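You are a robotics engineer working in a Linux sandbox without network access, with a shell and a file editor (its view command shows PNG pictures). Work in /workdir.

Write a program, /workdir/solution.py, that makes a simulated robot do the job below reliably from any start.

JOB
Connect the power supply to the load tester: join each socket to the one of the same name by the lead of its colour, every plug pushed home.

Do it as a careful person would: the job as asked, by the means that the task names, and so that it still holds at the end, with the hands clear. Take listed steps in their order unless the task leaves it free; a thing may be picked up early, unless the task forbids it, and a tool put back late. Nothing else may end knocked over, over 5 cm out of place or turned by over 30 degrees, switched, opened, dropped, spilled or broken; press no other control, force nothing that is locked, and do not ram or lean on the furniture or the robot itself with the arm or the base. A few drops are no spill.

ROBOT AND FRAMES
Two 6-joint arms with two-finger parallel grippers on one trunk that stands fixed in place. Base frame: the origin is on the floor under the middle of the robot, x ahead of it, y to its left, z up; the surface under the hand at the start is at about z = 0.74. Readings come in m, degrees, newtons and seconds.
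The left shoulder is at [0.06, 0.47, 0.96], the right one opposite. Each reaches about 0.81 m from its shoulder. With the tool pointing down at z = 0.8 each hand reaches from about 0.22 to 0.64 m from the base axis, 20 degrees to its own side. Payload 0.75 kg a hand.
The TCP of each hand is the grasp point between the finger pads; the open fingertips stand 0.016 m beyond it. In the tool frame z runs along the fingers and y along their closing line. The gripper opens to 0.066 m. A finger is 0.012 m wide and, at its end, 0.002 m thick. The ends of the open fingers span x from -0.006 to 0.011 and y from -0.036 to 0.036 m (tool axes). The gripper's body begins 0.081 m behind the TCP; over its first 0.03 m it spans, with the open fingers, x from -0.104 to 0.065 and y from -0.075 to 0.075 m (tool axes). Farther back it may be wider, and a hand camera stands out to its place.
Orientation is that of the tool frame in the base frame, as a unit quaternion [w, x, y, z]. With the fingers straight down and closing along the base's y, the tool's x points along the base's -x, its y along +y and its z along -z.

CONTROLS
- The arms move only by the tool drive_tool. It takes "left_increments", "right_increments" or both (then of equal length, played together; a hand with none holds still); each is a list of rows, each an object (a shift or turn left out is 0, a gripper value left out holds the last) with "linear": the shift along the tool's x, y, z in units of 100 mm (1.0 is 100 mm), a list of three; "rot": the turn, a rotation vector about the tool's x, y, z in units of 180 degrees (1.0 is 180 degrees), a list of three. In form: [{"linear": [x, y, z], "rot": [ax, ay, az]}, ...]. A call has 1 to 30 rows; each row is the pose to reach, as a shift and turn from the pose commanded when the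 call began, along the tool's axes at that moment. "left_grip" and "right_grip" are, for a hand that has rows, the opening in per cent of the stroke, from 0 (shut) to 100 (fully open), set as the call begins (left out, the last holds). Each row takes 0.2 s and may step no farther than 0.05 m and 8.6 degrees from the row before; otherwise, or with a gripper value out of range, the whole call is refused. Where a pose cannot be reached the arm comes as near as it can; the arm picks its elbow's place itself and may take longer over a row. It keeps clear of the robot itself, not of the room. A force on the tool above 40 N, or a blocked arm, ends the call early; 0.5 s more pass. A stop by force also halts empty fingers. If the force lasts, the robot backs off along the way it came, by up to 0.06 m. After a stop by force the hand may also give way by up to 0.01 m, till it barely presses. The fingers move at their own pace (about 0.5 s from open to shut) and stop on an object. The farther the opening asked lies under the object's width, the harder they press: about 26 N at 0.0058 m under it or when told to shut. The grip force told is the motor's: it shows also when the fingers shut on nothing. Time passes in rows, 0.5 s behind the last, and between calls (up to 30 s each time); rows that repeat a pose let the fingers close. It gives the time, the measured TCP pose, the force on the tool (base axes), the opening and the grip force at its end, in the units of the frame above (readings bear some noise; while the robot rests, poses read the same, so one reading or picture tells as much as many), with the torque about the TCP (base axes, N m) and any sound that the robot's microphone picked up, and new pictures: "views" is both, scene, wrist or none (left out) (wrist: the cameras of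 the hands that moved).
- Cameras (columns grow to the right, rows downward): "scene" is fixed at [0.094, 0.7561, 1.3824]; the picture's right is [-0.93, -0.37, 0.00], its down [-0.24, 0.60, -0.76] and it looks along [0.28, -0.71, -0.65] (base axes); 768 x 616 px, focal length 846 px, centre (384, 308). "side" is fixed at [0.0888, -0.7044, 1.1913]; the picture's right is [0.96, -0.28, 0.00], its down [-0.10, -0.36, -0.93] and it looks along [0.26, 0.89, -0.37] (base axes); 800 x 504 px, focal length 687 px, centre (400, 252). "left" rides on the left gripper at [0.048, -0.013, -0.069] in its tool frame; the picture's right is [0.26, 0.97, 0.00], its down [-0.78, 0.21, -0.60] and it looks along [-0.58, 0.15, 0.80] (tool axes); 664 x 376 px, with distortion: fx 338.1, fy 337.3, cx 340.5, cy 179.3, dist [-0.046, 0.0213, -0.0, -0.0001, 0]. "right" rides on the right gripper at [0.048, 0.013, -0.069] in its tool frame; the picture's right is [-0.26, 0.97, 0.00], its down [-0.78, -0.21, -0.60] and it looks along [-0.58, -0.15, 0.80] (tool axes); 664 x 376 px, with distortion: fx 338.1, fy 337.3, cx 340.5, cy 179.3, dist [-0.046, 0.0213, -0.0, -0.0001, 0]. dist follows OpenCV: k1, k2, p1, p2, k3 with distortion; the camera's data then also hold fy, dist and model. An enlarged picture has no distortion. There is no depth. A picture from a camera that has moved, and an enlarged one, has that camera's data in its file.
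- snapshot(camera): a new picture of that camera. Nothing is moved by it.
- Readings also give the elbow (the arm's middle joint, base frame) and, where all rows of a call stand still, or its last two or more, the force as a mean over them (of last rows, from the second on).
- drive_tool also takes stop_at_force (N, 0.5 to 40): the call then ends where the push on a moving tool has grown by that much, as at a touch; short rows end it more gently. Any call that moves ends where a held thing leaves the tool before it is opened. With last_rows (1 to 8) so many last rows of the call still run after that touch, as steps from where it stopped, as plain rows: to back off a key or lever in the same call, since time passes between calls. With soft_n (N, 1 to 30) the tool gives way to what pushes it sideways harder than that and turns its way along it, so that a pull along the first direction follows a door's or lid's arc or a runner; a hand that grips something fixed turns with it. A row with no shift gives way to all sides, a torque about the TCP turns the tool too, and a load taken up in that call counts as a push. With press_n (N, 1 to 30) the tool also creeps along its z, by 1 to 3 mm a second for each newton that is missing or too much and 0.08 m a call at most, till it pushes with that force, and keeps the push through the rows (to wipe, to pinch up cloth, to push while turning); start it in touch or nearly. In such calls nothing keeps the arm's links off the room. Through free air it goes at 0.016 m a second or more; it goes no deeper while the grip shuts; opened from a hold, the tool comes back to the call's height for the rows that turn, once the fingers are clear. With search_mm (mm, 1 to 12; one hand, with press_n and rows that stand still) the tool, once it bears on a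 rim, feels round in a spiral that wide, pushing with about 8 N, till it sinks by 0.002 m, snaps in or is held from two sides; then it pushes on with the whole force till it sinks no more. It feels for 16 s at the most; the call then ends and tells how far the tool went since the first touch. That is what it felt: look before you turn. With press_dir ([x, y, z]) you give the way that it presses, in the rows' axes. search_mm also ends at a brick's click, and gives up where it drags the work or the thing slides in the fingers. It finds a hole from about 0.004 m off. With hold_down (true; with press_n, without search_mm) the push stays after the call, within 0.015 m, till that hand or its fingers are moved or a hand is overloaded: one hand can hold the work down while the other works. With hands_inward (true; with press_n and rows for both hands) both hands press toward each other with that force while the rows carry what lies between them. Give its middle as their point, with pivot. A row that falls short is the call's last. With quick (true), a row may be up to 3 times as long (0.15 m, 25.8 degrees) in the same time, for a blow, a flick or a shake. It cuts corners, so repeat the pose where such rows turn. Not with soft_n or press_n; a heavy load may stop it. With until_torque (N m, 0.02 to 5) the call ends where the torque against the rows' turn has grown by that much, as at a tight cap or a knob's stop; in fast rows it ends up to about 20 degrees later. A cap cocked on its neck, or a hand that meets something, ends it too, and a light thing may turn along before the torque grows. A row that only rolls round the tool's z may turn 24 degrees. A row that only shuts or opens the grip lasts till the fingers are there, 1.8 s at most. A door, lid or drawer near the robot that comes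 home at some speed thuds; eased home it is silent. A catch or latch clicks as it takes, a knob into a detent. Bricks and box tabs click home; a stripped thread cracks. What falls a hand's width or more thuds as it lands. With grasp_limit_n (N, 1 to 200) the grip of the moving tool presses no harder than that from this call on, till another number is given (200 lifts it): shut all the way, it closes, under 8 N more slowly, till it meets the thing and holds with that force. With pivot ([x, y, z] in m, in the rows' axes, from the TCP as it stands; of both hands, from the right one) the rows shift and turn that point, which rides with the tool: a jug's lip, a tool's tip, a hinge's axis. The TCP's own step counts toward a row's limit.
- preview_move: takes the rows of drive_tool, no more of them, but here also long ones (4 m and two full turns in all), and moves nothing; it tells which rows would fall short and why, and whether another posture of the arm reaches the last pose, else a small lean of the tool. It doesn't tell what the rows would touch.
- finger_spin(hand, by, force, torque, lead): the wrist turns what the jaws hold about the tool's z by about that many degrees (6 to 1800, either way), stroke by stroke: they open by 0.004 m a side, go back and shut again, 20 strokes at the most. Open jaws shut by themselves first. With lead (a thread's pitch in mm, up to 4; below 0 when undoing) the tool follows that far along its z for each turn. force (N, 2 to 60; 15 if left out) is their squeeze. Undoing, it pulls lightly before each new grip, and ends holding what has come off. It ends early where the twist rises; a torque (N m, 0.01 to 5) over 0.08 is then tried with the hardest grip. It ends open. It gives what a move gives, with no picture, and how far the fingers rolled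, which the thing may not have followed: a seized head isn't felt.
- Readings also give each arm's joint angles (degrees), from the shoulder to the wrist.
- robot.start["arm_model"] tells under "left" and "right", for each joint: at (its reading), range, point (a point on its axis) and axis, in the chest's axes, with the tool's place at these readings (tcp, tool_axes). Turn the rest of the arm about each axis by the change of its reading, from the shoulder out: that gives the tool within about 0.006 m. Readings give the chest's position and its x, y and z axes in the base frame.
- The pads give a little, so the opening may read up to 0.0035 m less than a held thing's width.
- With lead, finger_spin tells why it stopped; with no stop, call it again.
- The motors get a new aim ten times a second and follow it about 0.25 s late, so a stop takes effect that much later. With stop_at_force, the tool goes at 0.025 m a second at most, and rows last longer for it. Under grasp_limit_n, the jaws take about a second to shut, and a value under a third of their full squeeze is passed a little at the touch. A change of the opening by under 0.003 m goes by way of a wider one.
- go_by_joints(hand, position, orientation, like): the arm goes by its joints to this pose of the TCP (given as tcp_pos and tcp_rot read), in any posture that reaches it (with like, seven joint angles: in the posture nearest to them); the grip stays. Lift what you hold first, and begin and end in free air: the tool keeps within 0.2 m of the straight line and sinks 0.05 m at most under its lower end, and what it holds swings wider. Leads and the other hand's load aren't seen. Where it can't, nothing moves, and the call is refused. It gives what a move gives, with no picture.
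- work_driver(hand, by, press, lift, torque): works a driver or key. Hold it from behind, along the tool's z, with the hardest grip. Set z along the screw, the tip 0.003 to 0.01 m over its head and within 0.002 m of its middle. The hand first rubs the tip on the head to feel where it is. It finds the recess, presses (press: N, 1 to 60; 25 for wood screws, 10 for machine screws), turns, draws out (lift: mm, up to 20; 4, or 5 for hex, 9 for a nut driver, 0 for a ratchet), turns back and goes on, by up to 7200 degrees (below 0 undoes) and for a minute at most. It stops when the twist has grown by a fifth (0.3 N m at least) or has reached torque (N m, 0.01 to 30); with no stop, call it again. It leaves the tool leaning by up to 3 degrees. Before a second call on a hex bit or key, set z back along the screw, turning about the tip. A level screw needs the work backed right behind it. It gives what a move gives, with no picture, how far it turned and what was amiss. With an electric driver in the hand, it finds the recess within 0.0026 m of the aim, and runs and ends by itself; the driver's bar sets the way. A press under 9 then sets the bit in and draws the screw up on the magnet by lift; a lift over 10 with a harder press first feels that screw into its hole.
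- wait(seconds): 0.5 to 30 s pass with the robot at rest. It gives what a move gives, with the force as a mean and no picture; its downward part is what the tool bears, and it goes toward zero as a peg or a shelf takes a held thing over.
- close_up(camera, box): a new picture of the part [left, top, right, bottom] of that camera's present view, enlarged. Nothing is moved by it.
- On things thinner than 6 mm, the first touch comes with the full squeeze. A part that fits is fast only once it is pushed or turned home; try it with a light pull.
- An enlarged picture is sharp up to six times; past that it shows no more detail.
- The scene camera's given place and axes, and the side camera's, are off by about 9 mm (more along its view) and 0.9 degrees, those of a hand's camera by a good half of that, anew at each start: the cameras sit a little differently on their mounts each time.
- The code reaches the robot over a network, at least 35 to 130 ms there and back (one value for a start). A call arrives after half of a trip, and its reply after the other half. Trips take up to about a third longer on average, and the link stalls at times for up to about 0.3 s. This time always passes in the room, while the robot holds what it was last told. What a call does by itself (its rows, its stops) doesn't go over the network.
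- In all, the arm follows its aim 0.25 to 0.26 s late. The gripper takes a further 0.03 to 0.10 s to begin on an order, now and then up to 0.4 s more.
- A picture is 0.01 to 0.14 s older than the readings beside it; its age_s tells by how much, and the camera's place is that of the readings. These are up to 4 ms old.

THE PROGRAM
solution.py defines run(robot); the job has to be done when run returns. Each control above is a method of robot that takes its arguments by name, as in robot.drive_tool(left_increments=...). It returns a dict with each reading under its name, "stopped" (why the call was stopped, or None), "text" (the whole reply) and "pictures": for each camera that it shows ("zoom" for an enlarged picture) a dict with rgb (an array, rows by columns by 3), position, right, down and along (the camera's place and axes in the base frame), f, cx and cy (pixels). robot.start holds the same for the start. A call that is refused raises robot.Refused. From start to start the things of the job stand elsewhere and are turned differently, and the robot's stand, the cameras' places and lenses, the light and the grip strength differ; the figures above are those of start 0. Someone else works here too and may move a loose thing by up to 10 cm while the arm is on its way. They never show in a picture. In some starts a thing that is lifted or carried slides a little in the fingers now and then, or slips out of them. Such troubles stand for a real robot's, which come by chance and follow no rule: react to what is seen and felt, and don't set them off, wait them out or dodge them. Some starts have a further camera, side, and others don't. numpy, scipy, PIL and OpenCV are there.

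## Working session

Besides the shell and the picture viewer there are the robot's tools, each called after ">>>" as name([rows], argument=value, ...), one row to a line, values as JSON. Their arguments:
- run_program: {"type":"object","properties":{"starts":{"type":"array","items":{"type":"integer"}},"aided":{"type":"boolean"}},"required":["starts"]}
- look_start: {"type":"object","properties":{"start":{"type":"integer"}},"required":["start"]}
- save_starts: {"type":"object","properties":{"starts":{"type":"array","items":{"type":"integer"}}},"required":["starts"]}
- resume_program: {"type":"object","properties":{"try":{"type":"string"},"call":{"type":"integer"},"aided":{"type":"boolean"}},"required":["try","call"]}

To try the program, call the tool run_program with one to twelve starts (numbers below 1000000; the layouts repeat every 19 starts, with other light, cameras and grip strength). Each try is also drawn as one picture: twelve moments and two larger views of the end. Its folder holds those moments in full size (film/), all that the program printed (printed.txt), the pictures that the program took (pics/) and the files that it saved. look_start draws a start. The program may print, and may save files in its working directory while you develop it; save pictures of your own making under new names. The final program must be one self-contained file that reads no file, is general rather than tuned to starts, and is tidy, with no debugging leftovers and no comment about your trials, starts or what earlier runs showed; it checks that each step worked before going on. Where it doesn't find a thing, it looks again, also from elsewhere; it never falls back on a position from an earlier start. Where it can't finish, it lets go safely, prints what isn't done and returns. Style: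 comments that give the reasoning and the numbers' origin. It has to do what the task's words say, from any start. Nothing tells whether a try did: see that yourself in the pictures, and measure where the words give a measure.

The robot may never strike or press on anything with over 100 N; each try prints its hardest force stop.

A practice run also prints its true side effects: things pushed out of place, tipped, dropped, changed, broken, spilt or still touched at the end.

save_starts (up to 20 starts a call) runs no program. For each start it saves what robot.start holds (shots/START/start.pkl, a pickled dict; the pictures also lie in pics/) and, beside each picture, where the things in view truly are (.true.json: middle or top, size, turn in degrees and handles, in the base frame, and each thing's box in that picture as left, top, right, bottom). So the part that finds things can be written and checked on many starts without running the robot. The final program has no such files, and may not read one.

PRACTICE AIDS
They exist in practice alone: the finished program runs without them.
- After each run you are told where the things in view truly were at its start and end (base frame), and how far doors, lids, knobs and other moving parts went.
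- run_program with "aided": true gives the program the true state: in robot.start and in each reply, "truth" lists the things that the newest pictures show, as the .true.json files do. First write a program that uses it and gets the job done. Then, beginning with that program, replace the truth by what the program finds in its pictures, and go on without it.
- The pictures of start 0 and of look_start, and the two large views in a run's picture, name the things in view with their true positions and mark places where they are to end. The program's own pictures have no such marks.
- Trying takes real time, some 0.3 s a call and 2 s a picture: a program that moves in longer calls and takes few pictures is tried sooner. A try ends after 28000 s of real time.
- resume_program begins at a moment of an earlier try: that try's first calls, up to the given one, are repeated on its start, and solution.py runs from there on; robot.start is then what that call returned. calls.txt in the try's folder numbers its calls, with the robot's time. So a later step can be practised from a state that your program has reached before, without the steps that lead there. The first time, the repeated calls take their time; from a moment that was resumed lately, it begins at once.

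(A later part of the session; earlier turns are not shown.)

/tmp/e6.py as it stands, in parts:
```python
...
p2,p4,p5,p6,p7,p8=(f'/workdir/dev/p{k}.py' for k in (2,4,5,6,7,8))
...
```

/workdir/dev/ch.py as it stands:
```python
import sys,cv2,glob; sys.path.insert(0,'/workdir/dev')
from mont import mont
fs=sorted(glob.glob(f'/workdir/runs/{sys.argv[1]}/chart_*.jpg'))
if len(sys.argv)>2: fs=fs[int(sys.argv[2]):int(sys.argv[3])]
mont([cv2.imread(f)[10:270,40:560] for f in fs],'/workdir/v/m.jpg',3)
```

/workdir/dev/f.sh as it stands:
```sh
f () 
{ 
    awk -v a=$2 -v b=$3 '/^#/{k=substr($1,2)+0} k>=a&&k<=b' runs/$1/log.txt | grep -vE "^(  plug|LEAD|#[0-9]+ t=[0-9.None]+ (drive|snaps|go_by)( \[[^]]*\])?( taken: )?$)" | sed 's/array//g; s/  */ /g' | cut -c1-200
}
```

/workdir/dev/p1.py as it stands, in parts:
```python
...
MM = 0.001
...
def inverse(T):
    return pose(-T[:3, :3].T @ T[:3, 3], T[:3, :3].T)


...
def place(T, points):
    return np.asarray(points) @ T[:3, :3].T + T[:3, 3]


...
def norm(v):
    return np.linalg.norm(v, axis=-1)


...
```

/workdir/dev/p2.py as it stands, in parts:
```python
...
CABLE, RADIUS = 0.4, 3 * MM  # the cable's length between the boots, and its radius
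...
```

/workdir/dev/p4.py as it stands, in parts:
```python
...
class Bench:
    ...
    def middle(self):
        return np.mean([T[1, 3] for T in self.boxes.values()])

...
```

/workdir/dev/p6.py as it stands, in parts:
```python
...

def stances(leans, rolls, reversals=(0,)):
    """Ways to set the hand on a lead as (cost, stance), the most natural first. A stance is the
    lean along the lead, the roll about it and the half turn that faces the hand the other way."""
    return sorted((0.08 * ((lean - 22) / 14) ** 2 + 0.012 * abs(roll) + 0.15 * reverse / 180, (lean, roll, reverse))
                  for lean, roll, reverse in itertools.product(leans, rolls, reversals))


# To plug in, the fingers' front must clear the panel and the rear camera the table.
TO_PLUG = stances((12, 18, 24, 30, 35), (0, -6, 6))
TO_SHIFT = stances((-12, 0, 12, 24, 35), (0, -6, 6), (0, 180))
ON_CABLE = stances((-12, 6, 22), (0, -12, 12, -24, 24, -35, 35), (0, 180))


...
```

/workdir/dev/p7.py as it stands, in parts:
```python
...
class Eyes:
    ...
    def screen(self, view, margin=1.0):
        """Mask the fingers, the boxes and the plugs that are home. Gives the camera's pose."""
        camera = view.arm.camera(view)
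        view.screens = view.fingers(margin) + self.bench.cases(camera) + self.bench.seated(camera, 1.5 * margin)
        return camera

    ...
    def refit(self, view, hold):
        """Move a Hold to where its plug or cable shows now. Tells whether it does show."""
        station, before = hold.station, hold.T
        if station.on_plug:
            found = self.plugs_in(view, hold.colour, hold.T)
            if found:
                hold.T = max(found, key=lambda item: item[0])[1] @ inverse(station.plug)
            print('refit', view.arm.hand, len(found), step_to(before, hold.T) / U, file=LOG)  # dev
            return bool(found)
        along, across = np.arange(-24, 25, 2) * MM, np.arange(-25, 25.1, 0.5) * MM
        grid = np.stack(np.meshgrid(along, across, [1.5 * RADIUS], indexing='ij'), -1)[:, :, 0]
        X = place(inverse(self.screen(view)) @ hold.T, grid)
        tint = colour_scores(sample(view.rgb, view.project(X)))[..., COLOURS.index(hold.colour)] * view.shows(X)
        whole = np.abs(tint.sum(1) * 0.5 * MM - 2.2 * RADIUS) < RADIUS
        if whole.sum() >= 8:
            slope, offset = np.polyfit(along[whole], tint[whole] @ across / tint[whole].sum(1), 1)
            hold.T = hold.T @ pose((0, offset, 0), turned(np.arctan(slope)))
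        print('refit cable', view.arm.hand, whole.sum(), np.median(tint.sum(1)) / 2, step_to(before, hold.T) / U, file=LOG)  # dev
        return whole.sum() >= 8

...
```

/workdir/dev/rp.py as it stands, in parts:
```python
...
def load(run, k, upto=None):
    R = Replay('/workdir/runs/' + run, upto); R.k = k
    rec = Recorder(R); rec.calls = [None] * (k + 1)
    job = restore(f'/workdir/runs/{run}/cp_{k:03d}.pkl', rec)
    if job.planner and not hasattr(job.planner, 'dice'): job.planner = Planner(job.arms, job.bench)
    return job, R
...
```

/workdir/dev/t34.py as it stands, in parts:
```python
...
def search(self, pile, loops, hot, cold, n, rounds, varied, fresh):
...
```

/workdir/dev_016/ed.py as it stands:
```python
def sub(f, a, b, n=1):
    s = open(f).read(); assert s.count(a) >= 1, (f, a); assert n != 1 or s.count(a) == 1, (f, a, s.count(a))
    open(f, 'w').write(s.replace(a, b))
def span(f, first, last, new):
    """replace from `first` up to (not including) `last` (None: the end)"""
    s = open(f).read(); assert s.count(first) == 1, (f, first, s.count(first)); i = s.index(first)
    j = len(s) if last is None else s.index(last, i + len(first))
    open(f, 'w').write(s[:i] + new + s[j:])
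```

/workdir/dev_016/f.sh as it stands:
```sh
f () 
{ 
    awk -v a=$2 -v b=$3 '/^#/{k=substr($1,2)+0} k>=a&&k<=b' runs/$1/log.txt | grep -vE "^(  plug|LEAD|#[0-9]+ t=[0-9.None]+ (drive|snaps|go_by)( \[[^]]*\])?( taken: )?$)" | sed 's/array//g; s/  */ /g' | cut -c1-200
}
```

```bash
cd /workdir; cat > dev/cl.py <<'E'
"""cl.py RUN a b : calls with widths, forces, sounds"""
import sys,pickle,numpy as np
np.set_printoptions(precision=1,suppress=True,linewidth=250)
C=pickle.load(open(f'/workdir/runs/{sys.argv[1]}/calls.pkl','rb'))
for k in range(int(sys.argv[2]),min(int(sys.argv[3])+1,len(C))):
    n,kw,r=C[k]
    if isinstance(r,str): print(k,n,r[:150]); continue
    s=f"{k} {n[:5]} "
    for h in ('left','right'):
        rows=kw.get(h+'_increments')
        if rows or kw.get('hand')==h:
            s+=f"| {h[0]} {len(rows or [])}r g={round(kw[h+'_grip']*.66) if h+'_grip' in kw else '-'} {np.array(r[h+'_tcp_pos'])*1e3} w={r[h+'_width']*1e3:.1f} F={np.array(r[h+'_force'])} "
    print(s,*[f'{a}: {str(r[a])[:110]}' for a in r if a in('heard','stopped') and r[a] or a.startswith('stopped in') and 0])
E
python3 dev/cl.py 018_start5 22 31; echo; python3 dev/cl.py 018_start5 42 50; echo; python3 dev/cl.py 018_start5 237 270
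```

```text
22 drive | l 4r g=- [340.7 198.9 762.7] w=35.1 F=[ 0.9 -0.6  0.8] | r 4r g=- [ 277.9 -228.   762.2] w=34.4 F=[-0.3  0.5  1. ] 
23 drive | l 2r g=- [339.5 201.6 763.7] w=35.1 F=[ 2.2 -1.6 -1.5] 
24 drive | l 2r g=- [339.8 200.4 763.7] w=35.1 F=[ 0.9 -0.8 -1.3] 
25 drive | l 3r g=0 [339.7 200.  763.7] w=24.7 F=[-0.1  0.1  0.2] | r 3r g=0 [ 277.8 -229.1  760.7] w=24.6 F=[-0.2  1.5  2.1] 
26 drive | l 4r g=- [341.2 196.5 784.2] w=24.7 F=[-0.2 -0.1 -1.5] | r 4r g=- [ 278.1 -228.1  782.7] w=24.6 F=[ 0.1 -0.5 -2.2] 
27 drive | l 5r g=- [341.  195.5 820.8] w=0.2 F=[-0.3 -1.  -1.7] | r 5r g=- [ 278.7 -224.3  822.4] w=24.6 F=[ 0.3 -0.3 -1.9] 
28 drive | l 3r g=35 [341.5 193.7 822.4] w=35.0 F=[ 0.7 -0.9 -1.8] 
29 drive | l 4r g=- [338.7 176.2 862.1] w=35.0 F=[ 0.5  0.2 -1.8] 
30 drive | r 6r g=- [ 277.  -230.9  773. ] w=24.6 F=[ 0.  -0.6  1.1] 
31 drive | r 4r g=- [ 278.4 -231.6  761.4] w=24.6 F=[-0.9  0.6  0.7] 

42 drive | l 2r g=- [325.9 329.2 777.2] w=26.0 F=[ 0.9 -0.7 -1.9] | r 2r g=- [277.7 -92.5 774.4] w=26.0 F=[ 1.6  3.1 -1.1] 
43 drive | l 5r g=- [326.1 334.8 763.9] w=26.0 F=[ 0.7 -0.2  1.7] | r 5r g=- [276.5 -95.  761.6] w=26.0 F=[0.3 0.4 0.5] 
44 drive | r 2r g=- [276.3 -95.5 760. ] w=26.0 F=[-1.  -2.2  0.2] 
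45 drive | l 3r g=0 [326.1 335.2 763.7] w=16.0 F=[0.3 0.3 0.4] | r 3r g=0 [276.5 -94.7 760.6] w=16.1 F=[-1.5 -3.5  2.5] 
46 drive | l 4r g=- [327.9 331.7 785.8] w=0.1 F=[ 0.1 -0.2 -2.6] | r 4r g=- [275.9 -92.6 780.1] w=16.1 F=[ 0.7 -0.7 -2.3] 
47 drive | l 3r g=26 [328.4 331.  786.8] w=25.9 F=[ 0.8 -0.6 -1.9] 
48 drive | l 4r g=- [327.2 314.  827.9] w=25.9 F=[ 1.3  0.9 -1.3] 
49 drive | r 3r g=- [274.2 -94.6 774.1] w=16.1 F=[ 1.8  3.5 -1.3] 
50 drive | r 4r g=- [273.7 -97.5 761.6] w=16.1 F=[-0.2 -0.4  1. ] 

237 drive | l 24r g=29 [264.  254.6 789.3] w=29.3 F=[ 0.6 -0.3  1.5] | r 24r g=29 [249.  -86.1 787.8] w=28.8 F=[-0.2 -0.3  1.6] 
238 drive | l 4r g=- [248.3 263.7 769. ] w=28.1 F=[-0.9 -0.3  8.3] | r 4r g=- [237.7 -93.6 767.8] w=28.8 F=[ 2.   3.3 -2.1] 
239 drive | l 3r g=15 [249.  270.7 764.9] w=15.4 F=[ 1.3 -2.  -2.2] | r 3r g=15 [238.  -95.9 767.9] w=14.8 F=[ 2.5  2.9 -1.1] 
240 drive | l 2r g=- [247.6 269.6 766.3] w=15.4 F=[ 0.5  0.7 -2. ] 
241 drive | l 5r g=- [246.2 272.1 760.9] w=14.2 F=[ 4.3 -1.  25.3] | r 5r g=- [234.3 -99.1 759.4] w=14.3 F=[ 2.8  2.8 13.2] 
242 drive | l 3r g=0 [245.7 272.3 758.9] w=5.2 F=[ 0.8 -1.5  6.5] | r 3r g=0 [233.5 -99.3 758.9] w=4.8 F=[-1.   0.1  1.2]  stopped: stopped in row 1 (left hand): the force on the tool passed its limit at 40 N (the readings are from after the 
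243 drive | l 3r g=15 [242.1 271.8 760.9] w=14.5 F=[-3.1  0.6  5.6] | r 3r g=15 [232.6 -98.8 759.3] w=14.0 F=[-0.5  0.4  5.2] 
244 drive | l 4r g=- [259.5 257.9 796.7] w=15.2 F=[-0.4  0.6 -2. ] | r 4r g=- [249.9 -84.7 794.5] w=14.8 F=[ 0.2  0.5 -1.5] 
245 drive | l 4r g=- [260.4 258.  876.3] w=15.2 F=[ 0.  -0.8 -2.6] | r 4r g=- [250.5 -85.6 874.8] w=14.8 F=[ 0.8 -0.1 -2.4] 
246 go_by | l 0r g=- [260.9 257.6 878.2] w=15.2 F=[ 0.4 -0.6 -2.6] 
247 go_by | r 0r g=- [251.  -84.8 877.6] w=14.8 F=[ 0.   0.9 -1. ] 
248 drive | l 25r g=66 [195.6 203.6 960.5] w=66.0 F=[ 0.2 -1.5 -0.5] | r 25r g=66 [190.3 -68.6 967.1] w=65.9 F=[ 1.8  3.3 -1. ] 
249 drive | l 6r g=66 [240.5 284.8 960.5] w=66.0 F=[ 1.2 -1.3 -0.2] | r 6r g=66 [ 238.3 -150.6  967.2] w=65.9 F=[2.8 2.6 0.3] 
250 drive | l 8r g=0 [171.5 257.6 953.3] w=0.0 F=[ 1.4 -1.9  0.2] | r 8r g=0 [ 161.6 -127.1  959. ] w=0.2 F=[1.  2.6 0.5] 
251 drive | l 24r g=29 [260.9 236.7 789.9] w=29.0 F=[0.1 0.5 0.3] | r 24r g=29 [256.6 -63.9 789.4] w=28.9 F=[0.5 2.1 1.2] 
252 drive | l 4r g=- [250.3 246.2 767.5] w=29.0 F=[0.  0.  0.4] | r 4r g=- [242.  -74.5 767.3] w=28.9 F=[ 3.4  4.  -1.4] 
253 drive | l 2r g=15 [248.8 248.8 766.4] w=14.9 F=[ 1.3 -2.5 -2.1] | r 2r g=15 [241.4 -74.6 766.6] w=15.2 F=[ 2.5  4.7 -2.1] 
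254 drive | l 5r g=- [247.  250.8 760.3] w=14.0 F=[ 4.2 -0.7 25.2] | r 5r g=- [238.8 -77.7 759.5] w=15.1 F=[2.6 4.4 3. ] 
255 drive | l 3r g=0 [246.9 250.8 758.9] w=4.9 F=[ 5.3 -0.9 21.8] | r 3r g=0 [238.3 -77.7 760.7] w=0.0 F=[ 0.9  2.5 -1.2] 
256 drive | l 3r g=15 [244.1 250.6 760.3] w=13.8 F=[ 2.1  0.7 25.5] | r 3r g=15 [237.1 -78.3 759.6] w=15.2 F=[ 0.   0.8 -0.6] 
257 drive | l 4r g=- [261.  235.4 798.1] w=15.2 F=[ 0.1 -0.1 -1.4] | r 4r g=- [255.9 -63.2 799.9] w=15.2 F=[-1.4 -3.7 -0.1] 
258 drive | l 4r g=- [262.  235.2 873. ] w=15.2 F=[-0.1  0.3 -2.3] | r 4r g=- [256.6 -63.6 875.9] w=15.2 F=[ 0.8  0.4 -1.2] 
259 drive | l 25r g=66 [195.7 202.1 958.5] w=65.7 F=[ 1.9 -3.4  0.7] | r 25r g=66 [188.  -69.3 964.4] w=66.0 F=[ 1.   2.4 -0.4] 
260 drive | l 6r g=66 [240.3 283.8 959.5] w=65.7 F=[ 1.8 -2.2 -0.9] | r 6r g=66 [ 237.8 -149.7  965.5] w=66.0 F=[2.6 2.9 0.1] 
261 drive | l 8r g=0 [171.  258.6 952. ] w=0.0 F=[ 0.7 -0.8 -0.6] | r 8r g=0 [ 160.5 -129.   957.4] w=0.0 F=[ 1.3  2.8 -0.6] 
262 drive | l 25r g=29 [263.9 216.5 786.8] w=28.8 F=[0.8 0.2 0.8] | r 25r g=29 [252.5 -46.1 787.6] w=29.1 F=[-0.7 -0.7  0.3] 
263 drive | l 3r g=- [252.  227.4 765.3] w=28.8 F=[ 0.9 -0.5  0.7] | r 3r g=- [242.  -53.7 766.2] w=29.1 F=[ 2.8  5.1 -2.3] 
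264 drive | l 2r g=15 [250.6 226.4 764.8] w=15.1 F=[ 0.8 -0.7 -1.2] | r 2r g=15 [240.2 -54.8 767.1] w=15.0 F=[ 2.8  4.4 -1.5] 
265 drive | l 2r g=- [251.6 227.  766.8] w=15.1 F=[ 1.3 -1.8 -1.5] 
266 drive | l 5r g=- [249.  230.8 760. ] w=14.2 F=[ 4.3 -1.  18.7] | r 5r g=- [237.2 -58.4 759.6] w=14.9 F=[3.3 4.6 2.8] 
267 drive | l 3r g=0 [248.7 231.1 760.9] w=0.0 F=[ 3.6 -0.8 19.3] | r 3r g=0 [237.  -58.1 760.4] w=0.0 F=[1.1 2.8 2.3] 
268 drive | l 3r g=15 [247.1 231.4 759.6] w=10.7 F=[1.  0.  0.1] | r 3r g=15 [236.4 -57.5 760. ] w=14.9 F=[ 1.2  2.6 -0.4]  stopped: stopped in row 1 (left hand): the force on the tool passed its limit at 40 N (the readings are from after the 
269 drive | l 3r g=16 [245.8 231.3 760.5] w=15.0 F=[-1.2  0.6  4.9] | r 3r g=20 [235.2 -57.7 760.7] w=20.0 F=[-0.5 -0.2  2. ] 
270 drive | l 4r g=- [262.6 215.8 796.4] w=15.7 F=[-0.3  0.2 -1.7] | r 4r g=- [252.3 -44.1 796.9] w=20.0 F=[-2.3 -3.6  0.5] 
```

```bash
cd /workdir; source dev/f.sh; f 018_start5 236 292 | cut -c1-170; python3 dev/ch.py 018_start5; cat dev/pic.py
```

```text
PLAN o> 2.05 ['o>', 'o', 'y'] [307. 207.7]
TAKE ('left', 0.43, 'cable', ([36. , 0. , 6.5]), ([ 0., 24., -22.])) ('right', 0.43, 'cable', ([36. , 0. , 6.5]), ([ -0., -24., -22.]))
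refit cable left 25 7.5 [0. 3.1 0. 0. 0. 1.8]
refit cable right 20 7.6608067 [ 0. -1.3 0. 0. 0. -1.8]
refit cable left 24 7.226704 [-0. 0.3 0. 0. 0. 2.9]
refit cable right 21 7.516535 [ 0. -0.3 0. 0. 0. -1.3]
down left [-1.6 -1.2 -8.4 0.3 0.3 -0.1] [236.7 264.4 747.1] [ 4.3 -1. 25.3]
down right [ 0.1 0.5 -5.9 -0.3 0.4 0.1] [ 228.3 -103.9 744.7] [ 2.8 2.8 13.2]
#242 t=620.0 drive stopped: stopped in row 1 (left hand): the force on the tool passed its limit at 40 N (the readings are from after the stop); the commanded pose is now
SETBACK stopped in row 1 (left hand): the force on the tool passed its limit at 40 N (the readings are from after the stop); the commanded pose is now the measured one
#243 t=621.6 drive stops so far: 1, the hardest at 40 N
#244 t=623.1 drive stops so far: 1, the hardest at 40 N
#245 t=624.5 drive stops so far: 1, the hardest at 40 N
#246 t=625.3 go_by stops so far: 1, the hardest at 40 N
#247 t=626.1 go_by stops so far: 1, the hardest at 40 N
#248 t=631.9 drive ['right', 'left'] stops so far: 1, the hardest at 40 N
#249 t=633.7 drive ['right', 'left'] stops so far: 1, the hardest at 40 N
#250 t=636.1 drive ['right', 'left'] stops so far: 1, the hardest at 40 N
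PLAN o> 2.73 ['o>', 'o', 'y'] [307. 207.7]
TAKE ('left', 0.49, 'cable', ([56. , 0. , 6.5]), ([ 0., 24., -22.])) ('right', 0.49, 'cable', ([56. , 0. , 6.5]), ([ -0., -24., -22.]))
#251 t=657.3 drive ['right', 'left'] stops so far: 1, the hardest at 40 N
refit cable left 25 7.1447215 [0. 0.7 0. 0. 0. 3. ]
refit cable right 25 7.6078396 [ 0. -3.5 0. 0. 0. -3.2]
#252 t=658.8 drive ['right', 'left'] stops so far: 1, the hardest at 40 N
refit cable left 25 7.1169434 [0. 0.3 0. 0. 0. 0.3]
refit cable right 25 7.596736 [ 0. 0.1 0. 0. 0. -0.2]
#253 t=660.0 drive stops so far: 1, the hardest at 40 N
#254 t=661.6 drive stops so far: 1, the hardest at 40 N
down left [-0.2 -1.1 -8.5 0.2 0.2 -0.1] [237.4 243.2 746.8] [ 4.2 -0.7 25.2]
down right [ 0.2 0.6 -6.2 -0.5 0.9 -0.1] [233.2 -82.4 744.9] [2.6 4.4 3. ]
#255 t=663.1 drive stops so far: 1, the hardest at 40 N
shut left 4.9 [ 3.1 4.5 -4.8 0.1 -0.5 0.3]
shut right 0.0 [ 2.8 -2.3 -5.1 -0.3 -0.9 0.1]
SETBACK the right hand has no proper hold on the orange lead
#256 t=664.5 drive stops so far: 1, the hardest at 40 N
#257 t=665.9 drive stops so far: 1, the hardest at 40 N
#258 t=667.4 drive stops so far: 1, the hardest at 40 N
#259 t=673.3 drive ['right', 'left'] stops so far: 1, the hardest at 40 N
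#260 t=675.2 drive ['right', 'left'] stops so far: 1, the hardest at 40 N
#261 t=677.9 drive ['right', 'left'] stops so far: 1, the hardest at 40 N
PLAN o> 3.36 ['o>', 'o', 'y'] [307. 207.7]
TAKE ('left', 0.55, 'cable', ([76. , 0. , 6.5]), ([ 0., 24., -22.])) ('right', 0.57, 'cable', ([76. , 0. , 6.5]), ([ -0., -24., -22.]))
#262 t=698.2 drive ['right', 'left'] stops so far: 1, the hardest at 40 N
refit cable left 25 7.1340027 [-0. 0.8 0. 0. 0. 1.9]
refit cable right 25 7.496827 [ 0. 0.6 0. 0. 0. -1.1]
#263 t=699.6 drive ['right', 'left'] stops so far: 1, the hardest at 40 N
refit cable left 25 7.1344757 [0. 0.1 0. 0. 0. 0.1]
refit cable right 25 7.5442686 [ 0. -0.1 0. 0. 0. -0.3]
#264 t=700.7 drive stops so far: 1, the hardest at 40 N
#265 t=701.7 drive stops so far: 1, the hardest at 40 N
#266 t=703.4 drive stops so far: 1, the hardest at 40 N
down left [-0.7 -1. -8.1 0.4 0.5 -0.2] [239.3 223.5 746.6] [ 4.3 -1. 18.7]
down right [-0.4 -0.2 -5.8 -0.4 0.7 0. ] [232. -63.4 745.1] [3.3 4.6 2.8]
#267 t=704.8 drive stops so far: 1, the hardest at 40 N
shut left 0.0 [ 2.3 3.7 -6.6 0.3 -0.7 -0.1]
shut right 0.0 [ 2.3 -1.7 -4.5 -0.3 -1. 0.2]
SETBACK the left hand has no proper hold on the orange lead
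#268 t=705.7 drive stopped: stopped in row 1 (left hand): the force on the tool passed its limit at 40 N (the readings are from after the stop); the commanded pose is now
#269 t=707.2 drive stops so far: 2, the hardest at 40 N
#270 t=708.6 drive stops so far: 2, the hardest at 40 N
#271 t=710.1 drive stops so far: 2, the hardest at 40 N
#272 t=711.0 go_by stops so far: 2, the hardest at 40 N
#273 t=711.8 go_by stops so far: 2, the hardest at 40 N
#274 t=717.6 drive ['right', 'left'] stops so far: 2, the hardest at 40 N
#275 t=719.5 drive ['right', 'left'] stops so far: 2, the hardest at 40 N
#276 t=721.9 drive ['right', 'left'] stops so far: 2, the hardest at 40 N
PLAN o> 4.11 ['o>', 'o', 'y'] [307. 207.7]
TAKE ('left', 0.68, 'cable', ([36. , 0. , 6.5]), ([ 0., 24., -22.])) ('right', 0.68, 'cable', ([36. , 0. , 6.5]), ([ -0., -24., -22.]))
#277 t=743.4 drive ['right', 'left'] stops so far: 2, the hardest at 40 N
refit cable left 23 7.4706545 [0. 4.2 0. 0. 0. 3. ]
refit cable right 21 7.494608 [ 0. -1.5 0. 0. 0. -4.3]
#278 t=744.9 drive ['right', 'left'] stops so far: 2, the hardest at 40 N
refit cable left 24 7.182287 [0. 0.3 0. 0. 0. 0.8]
refit cable right 21 7.582449 [ 0. 0. 0. 0. 0. -0.4]
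#279 t=746.1 drive stops so far: 2, the hardest at 40 N
#280 t=747.5 drive stops so far: 2, the hardest at 40 N
down left [ 0.4 -1.9 -9. 0.4 0.4 -0.2] [233.2 263.1 746.7] [ 4.2 -2. 27.6]
down right [-1. 0.5 -5.4 0.1 0.4 0.2] [ 229. -104.1 744.7] [ 4.1 1.3 15.8]
#281 t=749.0 drive stops so far: 2, the hardest at 40 N
shut left 4.8 [ 3.3 4.4 -4.9 0.4 -0.4 -0.2]
shut right 4.7 [ 1.1 -1.5 -2.9 0. -0.4 0.2]
#282 t=750.4 drive stops so far: 2, the hardest at 40 N
#283 t=752.1 drive stops so far: 2, the hardest at 40 N
#284 t=754.3 drive stops so far: 2, the hardest at 40 N
#285 t=756.2 drive stops so far: 2, the hardest at 40 N
#286 t=757.6 drive stops so far: 2, the hardest at 40 N
#287 t=759.9 drive stops so far: 2, the hardest at 40 N
#288 t=761.3 drive stops so far: 2, the hardest at 40 N
#289 t=762.8 drive stops so far: 2, the hardest at 40 N
#290 t=768.3 drive ['right', 'left'] stops so far: 2, the hardest at 40 N
#291 t=770.2 drive ['right', 'left'] stops so far: 2, the hardest at 40 N
#292 t=772.5 drive ['right', 'left'] stops so far: 2, the hardest at 40 N
PLAN o 0.24 ['o', 'y'] None
TAKE ('left', 0.0, 'plug', ([2., 0., 2.]), ([ -0., 0., -24.])) ('right', 0.17, 'plug', ([2., 0., 2.]), ([ -0., -6., -35.]))
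"""pic.py run cols call:cam ...  -> montage of the pictures of these calls"""
import sys; sys.path.insert(0,'/workdir/dev')
from replay import *; from mont import mont
R=Replay('/workdir/runs/'+sys.argv[1]); ims=[]
for a in sys.argv[3:]:
    k,c=a.split(':'); f=R.files[int(k),{'l':'left','r':'right'}[c]]
    im=cv2.imread(f)[::-1,::-1].copy(); cv2.putText(im,a,(5,18),0,0.6,(255,0,255),2); ims.append(im)
mont(ims,'/workdir/v/m.jpg',int(sys.argv[2]))
```

```bash
cd /workdir; cat > dev/cab.py <<'E'
import sys,re,glob
for f in sorted(sum((glob.glob(f'runs/{p}*/log.txt') for p in sys.argv[1:]),[])):
    L=open(f).read().replace('array','').split('\n'); k=0
    for i,l in enumerate(L):
        if l[:1]=='#': k=l.split()[0]
        if l.startswith('PLAN'): plan=l.split()[1]
        if l.startswith('TAKE') and 'cable' in l:
            end=next((j for j in range(i+1,len(L)) if L[j].startswith(('PLAN','SETBACK'))),len(L)-1)
            for hand in ('left','right'):
                m=re.search(rf"'{hand}', ([\d.]+), 'cable', \(\[\s*([\d.]+).*?\]\), \(\[(.*?)\]\)",l) or re.search(rf"{hand} ([\d.]+) cable \[\s*([\d.]+).*?\] \((.*?)\)",l)
                if not m: continue
                d=[x for x in L[i:end] if x.startswith('down '+hand)]; s=[x for x in L[i:end] if x.startswith('shut '+hand)]
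                print(f.split('/')[1],k,plan,hand[0],m[2],re.sub(' +',' ',m[3]),'|',re.sub(' +',' ',' '.join(re.findall(r'\[.*?\]',d[0])[1:])) if d else '-', s[0].split()[2] if s else '-', L[end][8:60] if L[end][0:1]=='S' else '')
E
python3 dev/cab.py 014 015 016 018
```

```text
015_start1 #35 g> l 76. 180., 24., -6. | [517.2 167.1 745.1] [-7.8 5.1 9.3] 5.1 right hand out of reach, approached as far as the ar
015_start1 #35 g> r 56. -0., 24., -6. | [ 514.2 -141.3 744.2] [-8.1 -5.4 9.3] 5.1 right hand out of reach, approached as far as the ar
015_start1 #102 b> l 56.  -0., 0., -22. | [335.3 181.5 742.3] [ 1.6 -3.2 11.8] 5.0 
015_start1 #102 b> r 36.  -0., 0., -22. | [ 354.8 -168.5 741.2] [-0.1 1. 1.4] 4.9 
015_start1 #237 o+ l 36.  -0., 0., -22. | [344.7 -55.2 742.8] [-2.6 6.2 5.4] 4.8 
015_start1 #254 o+ l 36.  -0., 0., -22. | [345.7 -56.7 742.7] [-4.1 7.6 6.6] 4.7 
015_start1 #271 o+ l 36.  -0., 0., -22. | [344.6 -52.8 742.9] [-2.5 6.2 5.2] 4.5 
015_start1 #290 o+ l 36.  -0., 0., -22. | [346. -55. 742.8] [-3.4 6.4 5.5] 4.6 
015_start1 #307 o+ l 36.  -0., 0., -22. | [344.9 -55.7 742.7] [-2. 5.5 5.2] 4.5 
015_start1 #324 o+ l 36.  -0., 0., -22. | [344.3 -56.8 742.7] [-2.9 5.8 6.1] 4.4 
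015_start1 #341 o+ l 36.  -0., 0., -22. | [343.9 -55.1 742.8] [-3.6 6.7 6.6] 4.6 
015_start1 #360 o+ l 36.  -0., 0., -22. | [344. -55.7 742.8] [-3.3 8.5 8. ] 4.4 
015_start1 #377 o+ l 36.  -0., 0., -22. | [343.9 -53.8 742.8] [-3.4 6. 5.6] 4.7 
015_start1 #394 o+ l 36.  -0., 0., -22. | [344.6 -56. 742.9] [-3.8 7.3 6.7] 4.8 
015_start1 #413 o+ l 36.  -0., 0., -22. | [343.9 -52.7 742.6] [-2.9 6.2 6.2] 4.9 
015_start1 #432 o+ l 36.  -0., 0., -22. | [343.6 -56.1 742.7] [-3. 4.5 3.3] 5.0 
015_start1 #449 o+ l 36.  -0., 0., -22. | [345.2 -55.4 742.8] [-4.9 7.2 6.2] 4.5 
015_start10 #17 o> l 36.  0., 24., -22. | [219.7 149.2 746.1] [ 5.3 -3.6 15.5] 4.9 
015_start9 #36 b> l 36.  -0., 0., -22. | [272.3 287.4 742.4] [-1.7 -1.3 13.9] 5.1 
015_start9 #36 b> r 36.  -0., 0., -22. | [289.6 -81.8 741.5] [-0.5 3.1 7.1] 4.5 
015_start9 #92 y> r 76. 180., 0., -22. | [391.4 -20.8 741.8] [-3.5 -6.2 6.5] 4.8 
016_start0 #17 g> r 36. 180., -35., -6. | [464.1 -84.1 751.1] [-10.3 -8.5 19.2] 5.1 
016_start0 #95 y> l 116. -0., 0., -6. | [464.3 127.1 748.2] [-6.9 5.4 12.2] 0.1 the left hand has no proper hold on the yellow lead
016_start0 #108 y> l 116. -0., 0., -6. | [460.6 129.1 747.3] [-6.4 5.8 14.3] 0.0 the left hand has no proper hold on the yellow lead
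016_start0 #123 y> l 96.  0., -24., -6. | [457.8 149.1 745.6] [-11. 9. 15.4] 5.0 stopped in row 4 (right hand): the held thing left t
016_start0 #123 y> r 116. 180., -24., -6. | [456.3 -80.2 744.9] [-6.8 -7.5 11.3] 4.2 stopped in row 4 (right hand): the held thing left t
016_start0 #143 y> l 136. 180., 24., -6. | - - stopped in row 5 (left hand): the arm was blocked (h
016_start0 #143 y> r 136. 180., -24., -6. | - - stopped in row 5 (left hand): the arm was blocked (h
016_start0 #153 y> l 96. -0., 0., -6. | [457.4 146.2 741.5] [ 0. -0.4 5.4] 5.0 
016_start0 #252 o> r 36.  -0., -24., -22. | [224.4 -83.4 743.9] [2.5 2.1 9.3] 5.3 
016_start1 #34 g> l 136. 180., 35., -6. | [517.1 101.7 746.7] [-7.7 5.1 12.6] - stopped in row 3 (left hand): the held thing left th
016_start1 #34 g> r 56. -0., 24., -6. | [ 513.6 -143.3 744. ] [-5.3 -3.5 5.9] - stopped in row 3 (left hand): the held thing left th
016_start1 #49 g> r 36. -0., 24., -6. | [ 514. -155.9 744.2] [-6.5 -4.8 8.3] 5.1 right hand out of reach, approached as far as the ar
016_start1 #152 o r 36.  -0., 0., -22. | [ 306.2 -136.2 740.7] [1. 2.9 6.5] 4.9 
016_start1 #239 o+ l 36.  -0., 0., -22. | [344.8 -59.4 742.9] [-3.2 6.6 5.4] 7.4 
016_start1 #258 o+ l 96.  -0., 0., -22. | [304. 15.5 747.8] [-3.6 8.7 14.3] 4.4 stopped in row 5 (left hand): the held thing left th
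016_start1 #275 o+ l 36.  -0., 0., -22. | [305.6 -45.1 742.9] [-1.8 5.5 4.1] 5.2 
016_start1 #296 o+ l 36.  -0., 0., -22. | [363.1 -65.4 743.2] [-2.4 5. 3.8] 5.0 
016_start1 #317 o+ l 36.  -0., 0., -22. | [307.6 -42. 743.1] [-2.5 7. 7.9] 5.0 
016_start1 #337 o+ l 36.  -0., 0., -22. | [363.7 -62.7 743.2] [-3.4 6.3 5.5] 5.0 
016_start1 #357 o+ l 36.  -0., 0., -22. | [322.6 -46.4 743.1] [-2.1 5.8 5.9] 5.1 
016_start1 #378 o+ l 36.  -0., 0., -22. | [285.1 -32.1 742.8] [-2.4 5. 6.3] 5.1 
016_start1 #397 o+ l 36.  -0., 0., -22. | [341.9 -57.8 743.2] [-4.6 10.1 11.6] 4.9 
016_start1 #417 o+ l 36.  -0., 0., -22. | [302.9 -39. 742.8] [-2.3 6.3 6.4] 5.3 
016_start1 #436 o+ l 96.  -0., 0., -22. | [336.3 1. 748. ] [-4.5 8.2 11.9] 0.1 the left hand has no proper hold on the orange lead
016_start10 #17 y> r 36. 180., -24., -6. | [ 446.2 -103.7 744.1] [-11.5 -9.9 12.9] 5.4 
016_start10 #151 o> l 36.  0., 24., -22. | [221.9 149.9 746. ] [ 3.7 -0.9 18.5] 5.1 
016_start3 #17 b> r 36.  -0., -24., -22. | [ 209.2 -113.9 742.9] [2.9 1. 9.4] 4.7 
016_start3 #35 y> r 36. 180., -24., -6. | [ 453.9 -144.8 742. ] [-3.1 -2.7 3.1] 5.2 
016_start3 #53 g> l 56.  -0., 0., -22. | [415.1 121.7 742.8] [-1.5 -0.5 6.3] 4.9 
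016_start3 #239 o> l 36.  0., 24., -22. | [224.9 149.2 745.4] [ 3.6 -2.2 13.6] 4.9 
016_start3 #239 o> r 36.  -0., -12., -6. | [ 223.9 -215. 740.6] [0.6 0.1 1.4] 4.9 
016_start4 #16 y> r 36. -0., 24., -6. | [509.9 -55.4 744.4] [-6.6 -4.8 6.1] 5.1 right hand out of reach, approached as far as the ar
016_start7 #93 g> l 76.  -0., -12., -22. | [496.4 231.2 745.2] [-4.2 0.7 11.8] 4.7 
018_start0 #17 g> r 36. 180., -35., -6. | [463.8 -83.8 750. ] [-8.3 -7.8 15.3] 5.1 
018_start0 #126 o> l 36.  0., 24., -22. | [241.2 285.5 745.2] [ 3.2 -1.8 22.4] 5.0 
018_start0 #126 o> r 36.  0., -24., -6. | [224.7 -82.5 742.5] [ 2.7 -0.5 11. ] 5.5 
018_start0 #144 y> l 36. 180., 35., -6. | - - the yellow lead is not where it was
018_start0 #320 y> l 36. 180., 24., -6. | [453.5 233.4 745.7] [-18.6 9.8 25.4] 5.1 
018_start1 #52 g> l 76. 180., 24., -6. | [517.2 166.8 745.3] [-9.2 5.2 13.5] 5.1 
018_start1 #52 g> r 56. 180., -24., -6. | [ 513.7 -145. 743.9] [-6.9 -4.1 8.3] 5.1 
018_start2 #75 y> l 36. 180., 35., -6. | - - the yellow lead is not where it was
018_start2 #81 y> l 96. 180., 24., -6. | [508.1 94.2 746.5] [-7.7 6. 8.9] 5.6 
018_start4 #39 y> l 36.  -0., 0., -22. | [276.1 192.8 743.1] [-0.5 -2.3 14.2] 3.8 
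018_start4 #39 y> r 56.  -0., 0., -22. | [450.7 -88.4 741.3] [-2.5 -1.1 4.7] 4.3 
018_start4 #57 g> l 36.  -0., -12., -6. | [493.5 215.9 744.2] [-6. 1.8 10.5] 4.2 
018_start5 #56 b> l 36.  -0., 0., -22. | [317.3 298.4 743.9] [-1.6 -1.8 13.1] 4.5 
018_start5 #56 b> r 36. -0., 0., -6. | [281.2 -70.9 740.1] [ 1.2 -0.5 5. ] 4.5 
018_start5 #93 g> l 36.  -0., -12., -6. | [439.5 213.1 744.9] [-9.5 6. 17.2] 4.8 
018_start5 #236 o> l 36.  0., 24., -22. | [236.7 264.4 747.1] [ 4.3 -1. 25.3] - stopped in row 1 (left hand): the force on the tool 
018_start5 #236 o> r 36.  -0., -24., -22. | [ 228.3 -103.9 744.7] [ 2.8 2.8 13.2] - stopped in row 1 (left hand): the force on the tool 
018_start5 #250 o> l 56.  0., 24., -22. | [237.4 243.2 746.8] [ 4.2 -0.7 25.2] 4.9 the right hand has no proper hold on the orange lead
018_start5 #250 o> r 56.  -0., -24., -22. | [233.2 -82.4 744.9] [2.6 4.4 3. ] 0.0 the right hand has no proper hold on the orange lead
018_start5 #261 o> l 76.  0., 24., -22. | [239.3 223.5 746.6] [ 4.3 -1. 18.7] 0.0 the left hand has no proper hold on the orange lead
018_start5 #261 o> r 76.  -0., -24., -22. | [232. -63.4 745.1] [3.3 4.6 2.8] 0.0 the left hand has no proper hold on the orange lead
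018_start5 #276 o> l 36.  0., 24., -22. | [233.2 263.1 746.7] [ 4.2 -2. 27.6] 4.8 
018_start5 #276 o> r 36.  -0., -24., -22. | [ 229. -104.1 744.7] [ 4.1 1.3 15.8] 4.7 
018_start6 #17 y> l 36.  -0., 0., -22. | [371.9 89.2 743.2] [ 0.4 -2.3 6.6] 4.8 
018_start6 #53 r> r 36. -0., 12., -6. | [ 446.9 -139.2 742.8] [-5.9 -5. 7.1] 4.9 
018_start6 #187 o> r 36.  -0., -24., -22. | [ 233. -241. 742.4] [ 4. 2.3 14.6] 5.3 
```

```bash
cd /workdir; source dev/f.sh; f 018_start0 144 147 | cut -c1-170; f 018_start2 75 84 | cut -c1-170; python3 dev/pic.py 018_start0 2 145:l 146:l; cp v/m.jpg v/m1.jpg; python3 dev/pic.py 018_start2 2 76:l 77:l; python3 -c "
import cv2,numpy as np
cv2.imwrite('v/m.jpg',np.vstack([cv2.imread('v/m1.jpg'),cv2.imread('v/m.jpg')]))"
```

```text
PLAN y> 6.43 ['y>', 'r', 'b', 'g', 'o', 'y'] [355. 320.3]
TAKE ('right', 0.13, 'plug', ([2., 0., 2.]), ([ -0., 0., -12.])) ('left', 0.82, 'cable', ([36. , 0. , 6.5]), ([180., 35., -6.]))
refit right 2 [-1.1 -0.7 -1.1 -1.1 -0.1 0.1]
refit cable left 1 10.616764 [0. 0. 0. 0. 0. 0.]
refit right 2 [ 0.2 0.4 -0.2 0.3 -0.1 0.1]
refit cable left 2 11.265563 [0. 0. 0. 0. 0. 0.]
SETBACK the yellow lead is not where it was
PLAN y> 3.39 ['y>', 'b', 'o', 'y', 'r', 'g'] [379. 309.8]
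TAKE ('right', 0.12, 'plug', ([2., 0., 2.]), ([ 0., 6., -12.])) ('left', 0.96, 'cable', ([36. , 0. , 6.5]), ([180., 35., -6.]))
refit right 2 [-4.7 -1.6 -2. 0.4 0.5 1.6]
refit cable left 1 9.960069 [0. 0. 0. 0. 0. 0.]
refit right 2 [-0.2 -0.6 -0.2 -0.5 -0.1 -0.2]
refit cable left 1 10.457092 [0. 0. 0. 0. 0. 0.]
SETBACK the yellow lead is not where it was
PLAN y> 4.14 ['y>', 'b', 'o', 'y', 'r', 'g'] [379. 309.8]
TAKE ('right', 0.37, 'plug', ([2., 0., 2.]), ([ 0., 6., -12.])) ('left', 0.96, 'cable', ([96. , 0. , 6.5]), ([180., 24., -6.]))
refit right 2 [-4.7 -1.7 -2. 0. 0.6 1.9]
refit cable left 25 7.9325795 [ 0. 0.5 0. 0. 0. -0.6]
refit right 2 [-0.2 -0.3 -0.1 0.1 -0.2 -0.1]
refit cable left 25 8.006743 [ 0. -0.3 0. 0. 0. 0.1]
```

View /workdir/v/m.jpg

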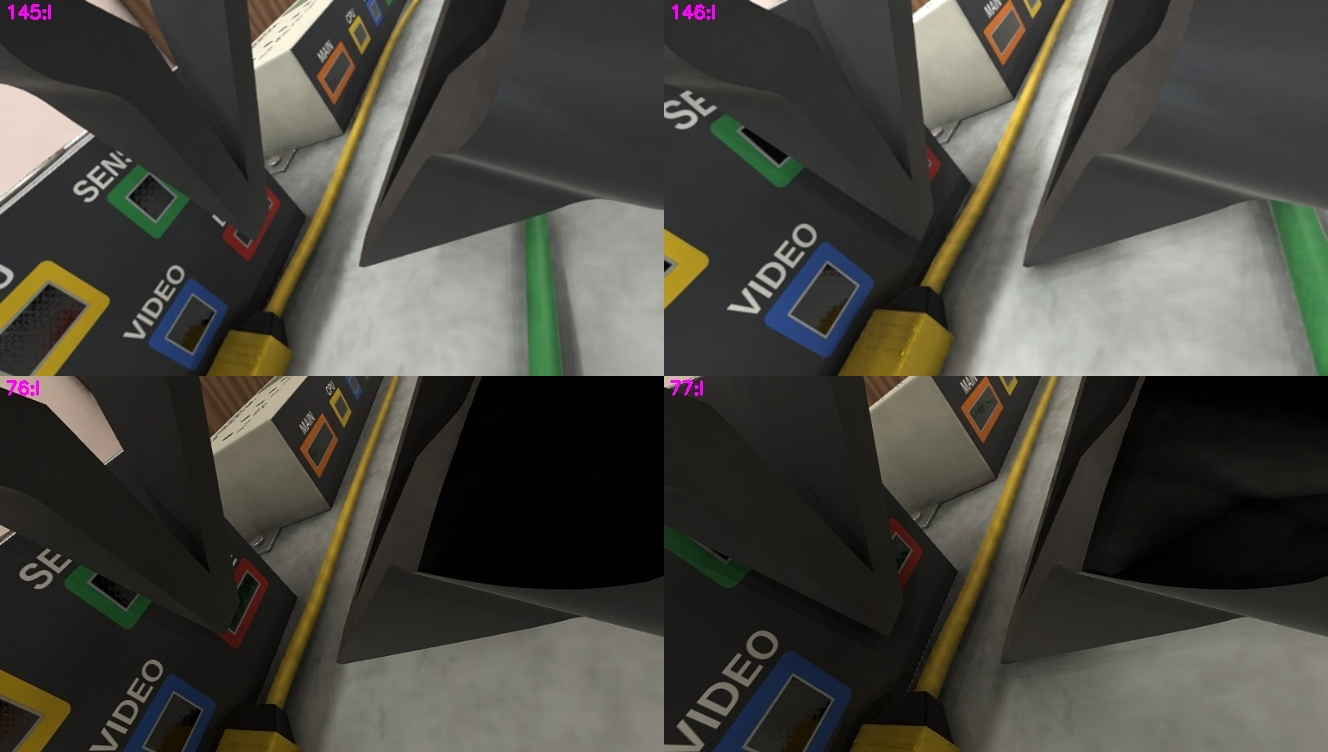

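```bash
cd /workdir; python3 - <<'E'
import sys; sys.path.insert(0,'dev')
from ed import *
sub('dev/p7.py','''        X = place(inverse(self.screen(view)) @ hold.T, grid)
''','''        there = inverse(self.screen(view)) @ hold.T
        X, eye = place(there, grid), inverse(there)[:3, 3]
''')
sub('dev/p7.py','''        whole = np.abs(tint.sum(1) * 0.5 * MM - 2.2 * RADIUS) < RADIUS
''','''        # Seen from aside, the cable covers a wider strip of the table.
        whole = np.abs(tint.sum(1) * 0.5 * MM * eye[2] / norm(eye[1:]) - 2.2 * RADIUS) < RADIUS
''')
sub('dev/p6.py','''def stances(leans, rolls, reversals=(0,)):''','''def stances(best, leans, rolls, reversals=(0,)):''')
sub('dev/p6.py','''((lean - 22) / 14)''','''((lean - best) / 14)''')
sub('dev/p6.py','''# To plug in, the fingers' front must clear the panel and the rear camera the table.
TO_PLUG = stances((12, 18, 24, 30, 35), (0, -6, 6))
TO_SHIFT = stances((-12, 0, 12, 24, 35), (0, -6, 6), (0, 180))
ON_CABLE = stances((-12, 6, 22), (0, -12, 12, -24, 24, -35, 35), (0, 180))''','''# To plug in, the fingers' front must clear the panel and the rear camera the table.
# On a cable they had better not lean: only one corner would reach down past its middle.
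TO_PLUG = stances(22, (12, 18, 24, 30, 35), (0, -6, 6))
TO_SHIFT = stances(22, (-12, 0, 12, 24, 35), (0, -6, 6), (0, 180))
ON_CABLE = stances(4, (-12, 6, 20), (0, -12, 12, -18, 18, -24, 24, -35, 35), (0, 180))''')
E
source dev/f.sh; grep -n RESEAT runs/01[68]*/log.txt | cut -c1-120; tail -3 runs/018_start4/printed.txt | cut -c1-250
```

```text
runs/018_start4/log.txt:1107:RESEAT ('red', 0) 2.5 2.5016326530612245
runs/018_start4/log.txt:1108:RESEAT ('blue', 1) 2.1 0.0016326530612244896
runs/018_start4/log.txt:1167:RESEAT ('red', 0) 2.5 2.5016326530612245
runs/018_start4/log.txt:1168:RESEAT ('red', 1) 2.2 0.0016326530612244896
Setback: stopped in row 2 (right hand): the force on the tool passed its limit at 40 N (the readings are from after the stop); the commanded pose is now the measured one.
Not pushed home: red at the supply
b>@15 y>@39 g>@57 b@75 r>@111 r>@129 y>@147 y>@165 r@183 o@220 o+@251 y@277 g@315 !368 !393 t 1019.6
```

```bash
cd /workdir; source dev/f.sh; f 018_start4 350 396 | grep -v "^inspect\|stops so far" | cut -c1-150; python3 dev/dist.py 018_start4
```

```text
GAPS {'b0': 1.0, 'b1': 2.1, 'g0': 0.1, 'g1': 0.1, 'o0': 0.2, 'o1': 1.0, 'r0': 2.5, 'r1': 2.2, 'y0': 0.1, 'y1': 0.1}
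RESEAT ('red', 0) 2.5 2.5016326530612245
RESEAT ('blue', 1) 2.1 0.0016326530612244896
refit right 0 [0. 0. 0. 0. 0. 0.]
refit right 1 [-3.1 2.7 0.7 -0.1 -1.4 -6.5]
down right [-0.3 -0. 0.5 -0. -0.2 0. ] [505.2 -78.7 765.5] [-2. -2.5 0.7]
shut right 16.0 [-0.7 0. 0.4 -0.1 0.2 0.1]
push [7 0 0] [5.7 0.1 1.2] [-10.2 -2.2 5.3] False
push [9. 0. 0.] [6. 0.2 1.1] [-18.6 -5.8 7.5] False
push [11. 0. 0.] [6.1 0.3 0.6] [-18.2 -5.2 10.6] False
push [13. 0. 0.] [6.2 0.4 0.6] [-23.8 -7.5 9.1] False
push [15. 0. 0.] [6.2 0.5 0.4] [-22.1 -6.4 12. ] False
push [17. 0. 0.] [6.2 0.5 0.3] [-27.2 -8. 9.2] False
push [19. 0. 0.] [6.3 0.6 0.3] [-29.7 -7.6 11.5] False
push [21. 0. 0.] [6.3 0.5 0.3] [-30.3 -8.8 8.3] False
#368 t=949.7 drive stopped: stopped in row 6 (right hand): the arm was blocked; the commanded pose is now the measured one
SETBACK stopped in row 6 (right hand): the arm was blocked; the commanded pose is now the measured one
GAPS {'b0': 0.9, 'b1': 0.8, 'g0': 0.1, 'g1': 0.2, 'o0': 0.1, 'o1': 0.2, 'r0': 2.5, 'r1': 2.2, 'y0': 0.2, 'y1': 0.1}
RESEAT ('red', 0) 2.5 2.5016326530612245
RESEAT ('red', 1) 2.2 0.0016326530612244896
refit right 0 [0. 0. 0. 0. 0. 0.]
refit right 1 [-4.2 3.7 1.1 -0.1 -0.8 -6.5]
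down right [ 0.1 -0.4 0.3 -0. 0. -0.1] [ 503.5 -175.1 766. ] [-2.7 -1.7 1.4]
shut right 24.8 [-0.6 -0.4 -0. 0.1 -0. 0. ]
push [7 0 0] [3.7 1.4 1.1] [-9.9 -1.8 5.6] False
push [9. 0. 0.] [4.9 1.6 1.2] [-15.6 -5.6 5.9] False
push [11. 0. 0.] [5. 1.5 1.1] [-21.7 -5.7 7.6] False
push [13. 0. 0.] [5.1 1.7 1.1] [-22.9 -5.8 9.3] False
push [15. 0. 0.] [5.2 1.5 1. ] [-25.6 -6.9 9. ] False
push [17. 0. 0.] [5.1 1.5 0.9] [-27.1 -6.8 9.4] False
push [19. 0. 0.] [5.2 1.5 0.8] [-29.4 -6.3 9.8] False
push [21. 0. 0.] [5.2 1.5 0.7] [-29.8 -6.5 10.6] False
push [23. 0. 0.] [5.4 1.5 0.8] [-33.8 -6.9 10. ] False
push [25. 0. 0.] [5.3 1.5 0.6] [-34.4 -5.6 9.9] False
push [27. 0. 0.] [5.4 1.5 0.5] [-37.9 -6.6 9.5] False
#393 t=997.6 drive stopped: stopped in row 2 (right hand): the force on the tool passed its limit at 40 N (the readings are from after the stop); the 
SETBACK stopped in row 2 (right hand): the force on the tool passed its limit at 40 N (the readings are from after the stop); the commanded pose is no
018_start4
   b0 119:r>/shut+2=1 123:r>/shut+6=3 156:y>/shut+3=1
   b1 121:r>/shut+4=-8 122:r>/shut+5=-10 140:r>/shut+4=-8 307:y/try+3=-6 360:g/shut+1=0
   r0 286:y/shut+2=8 287:y/shut+3=11
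   r1 286:y/shut+2=-5 287:y/shut+3=-7 382:g/shut+1=0
```

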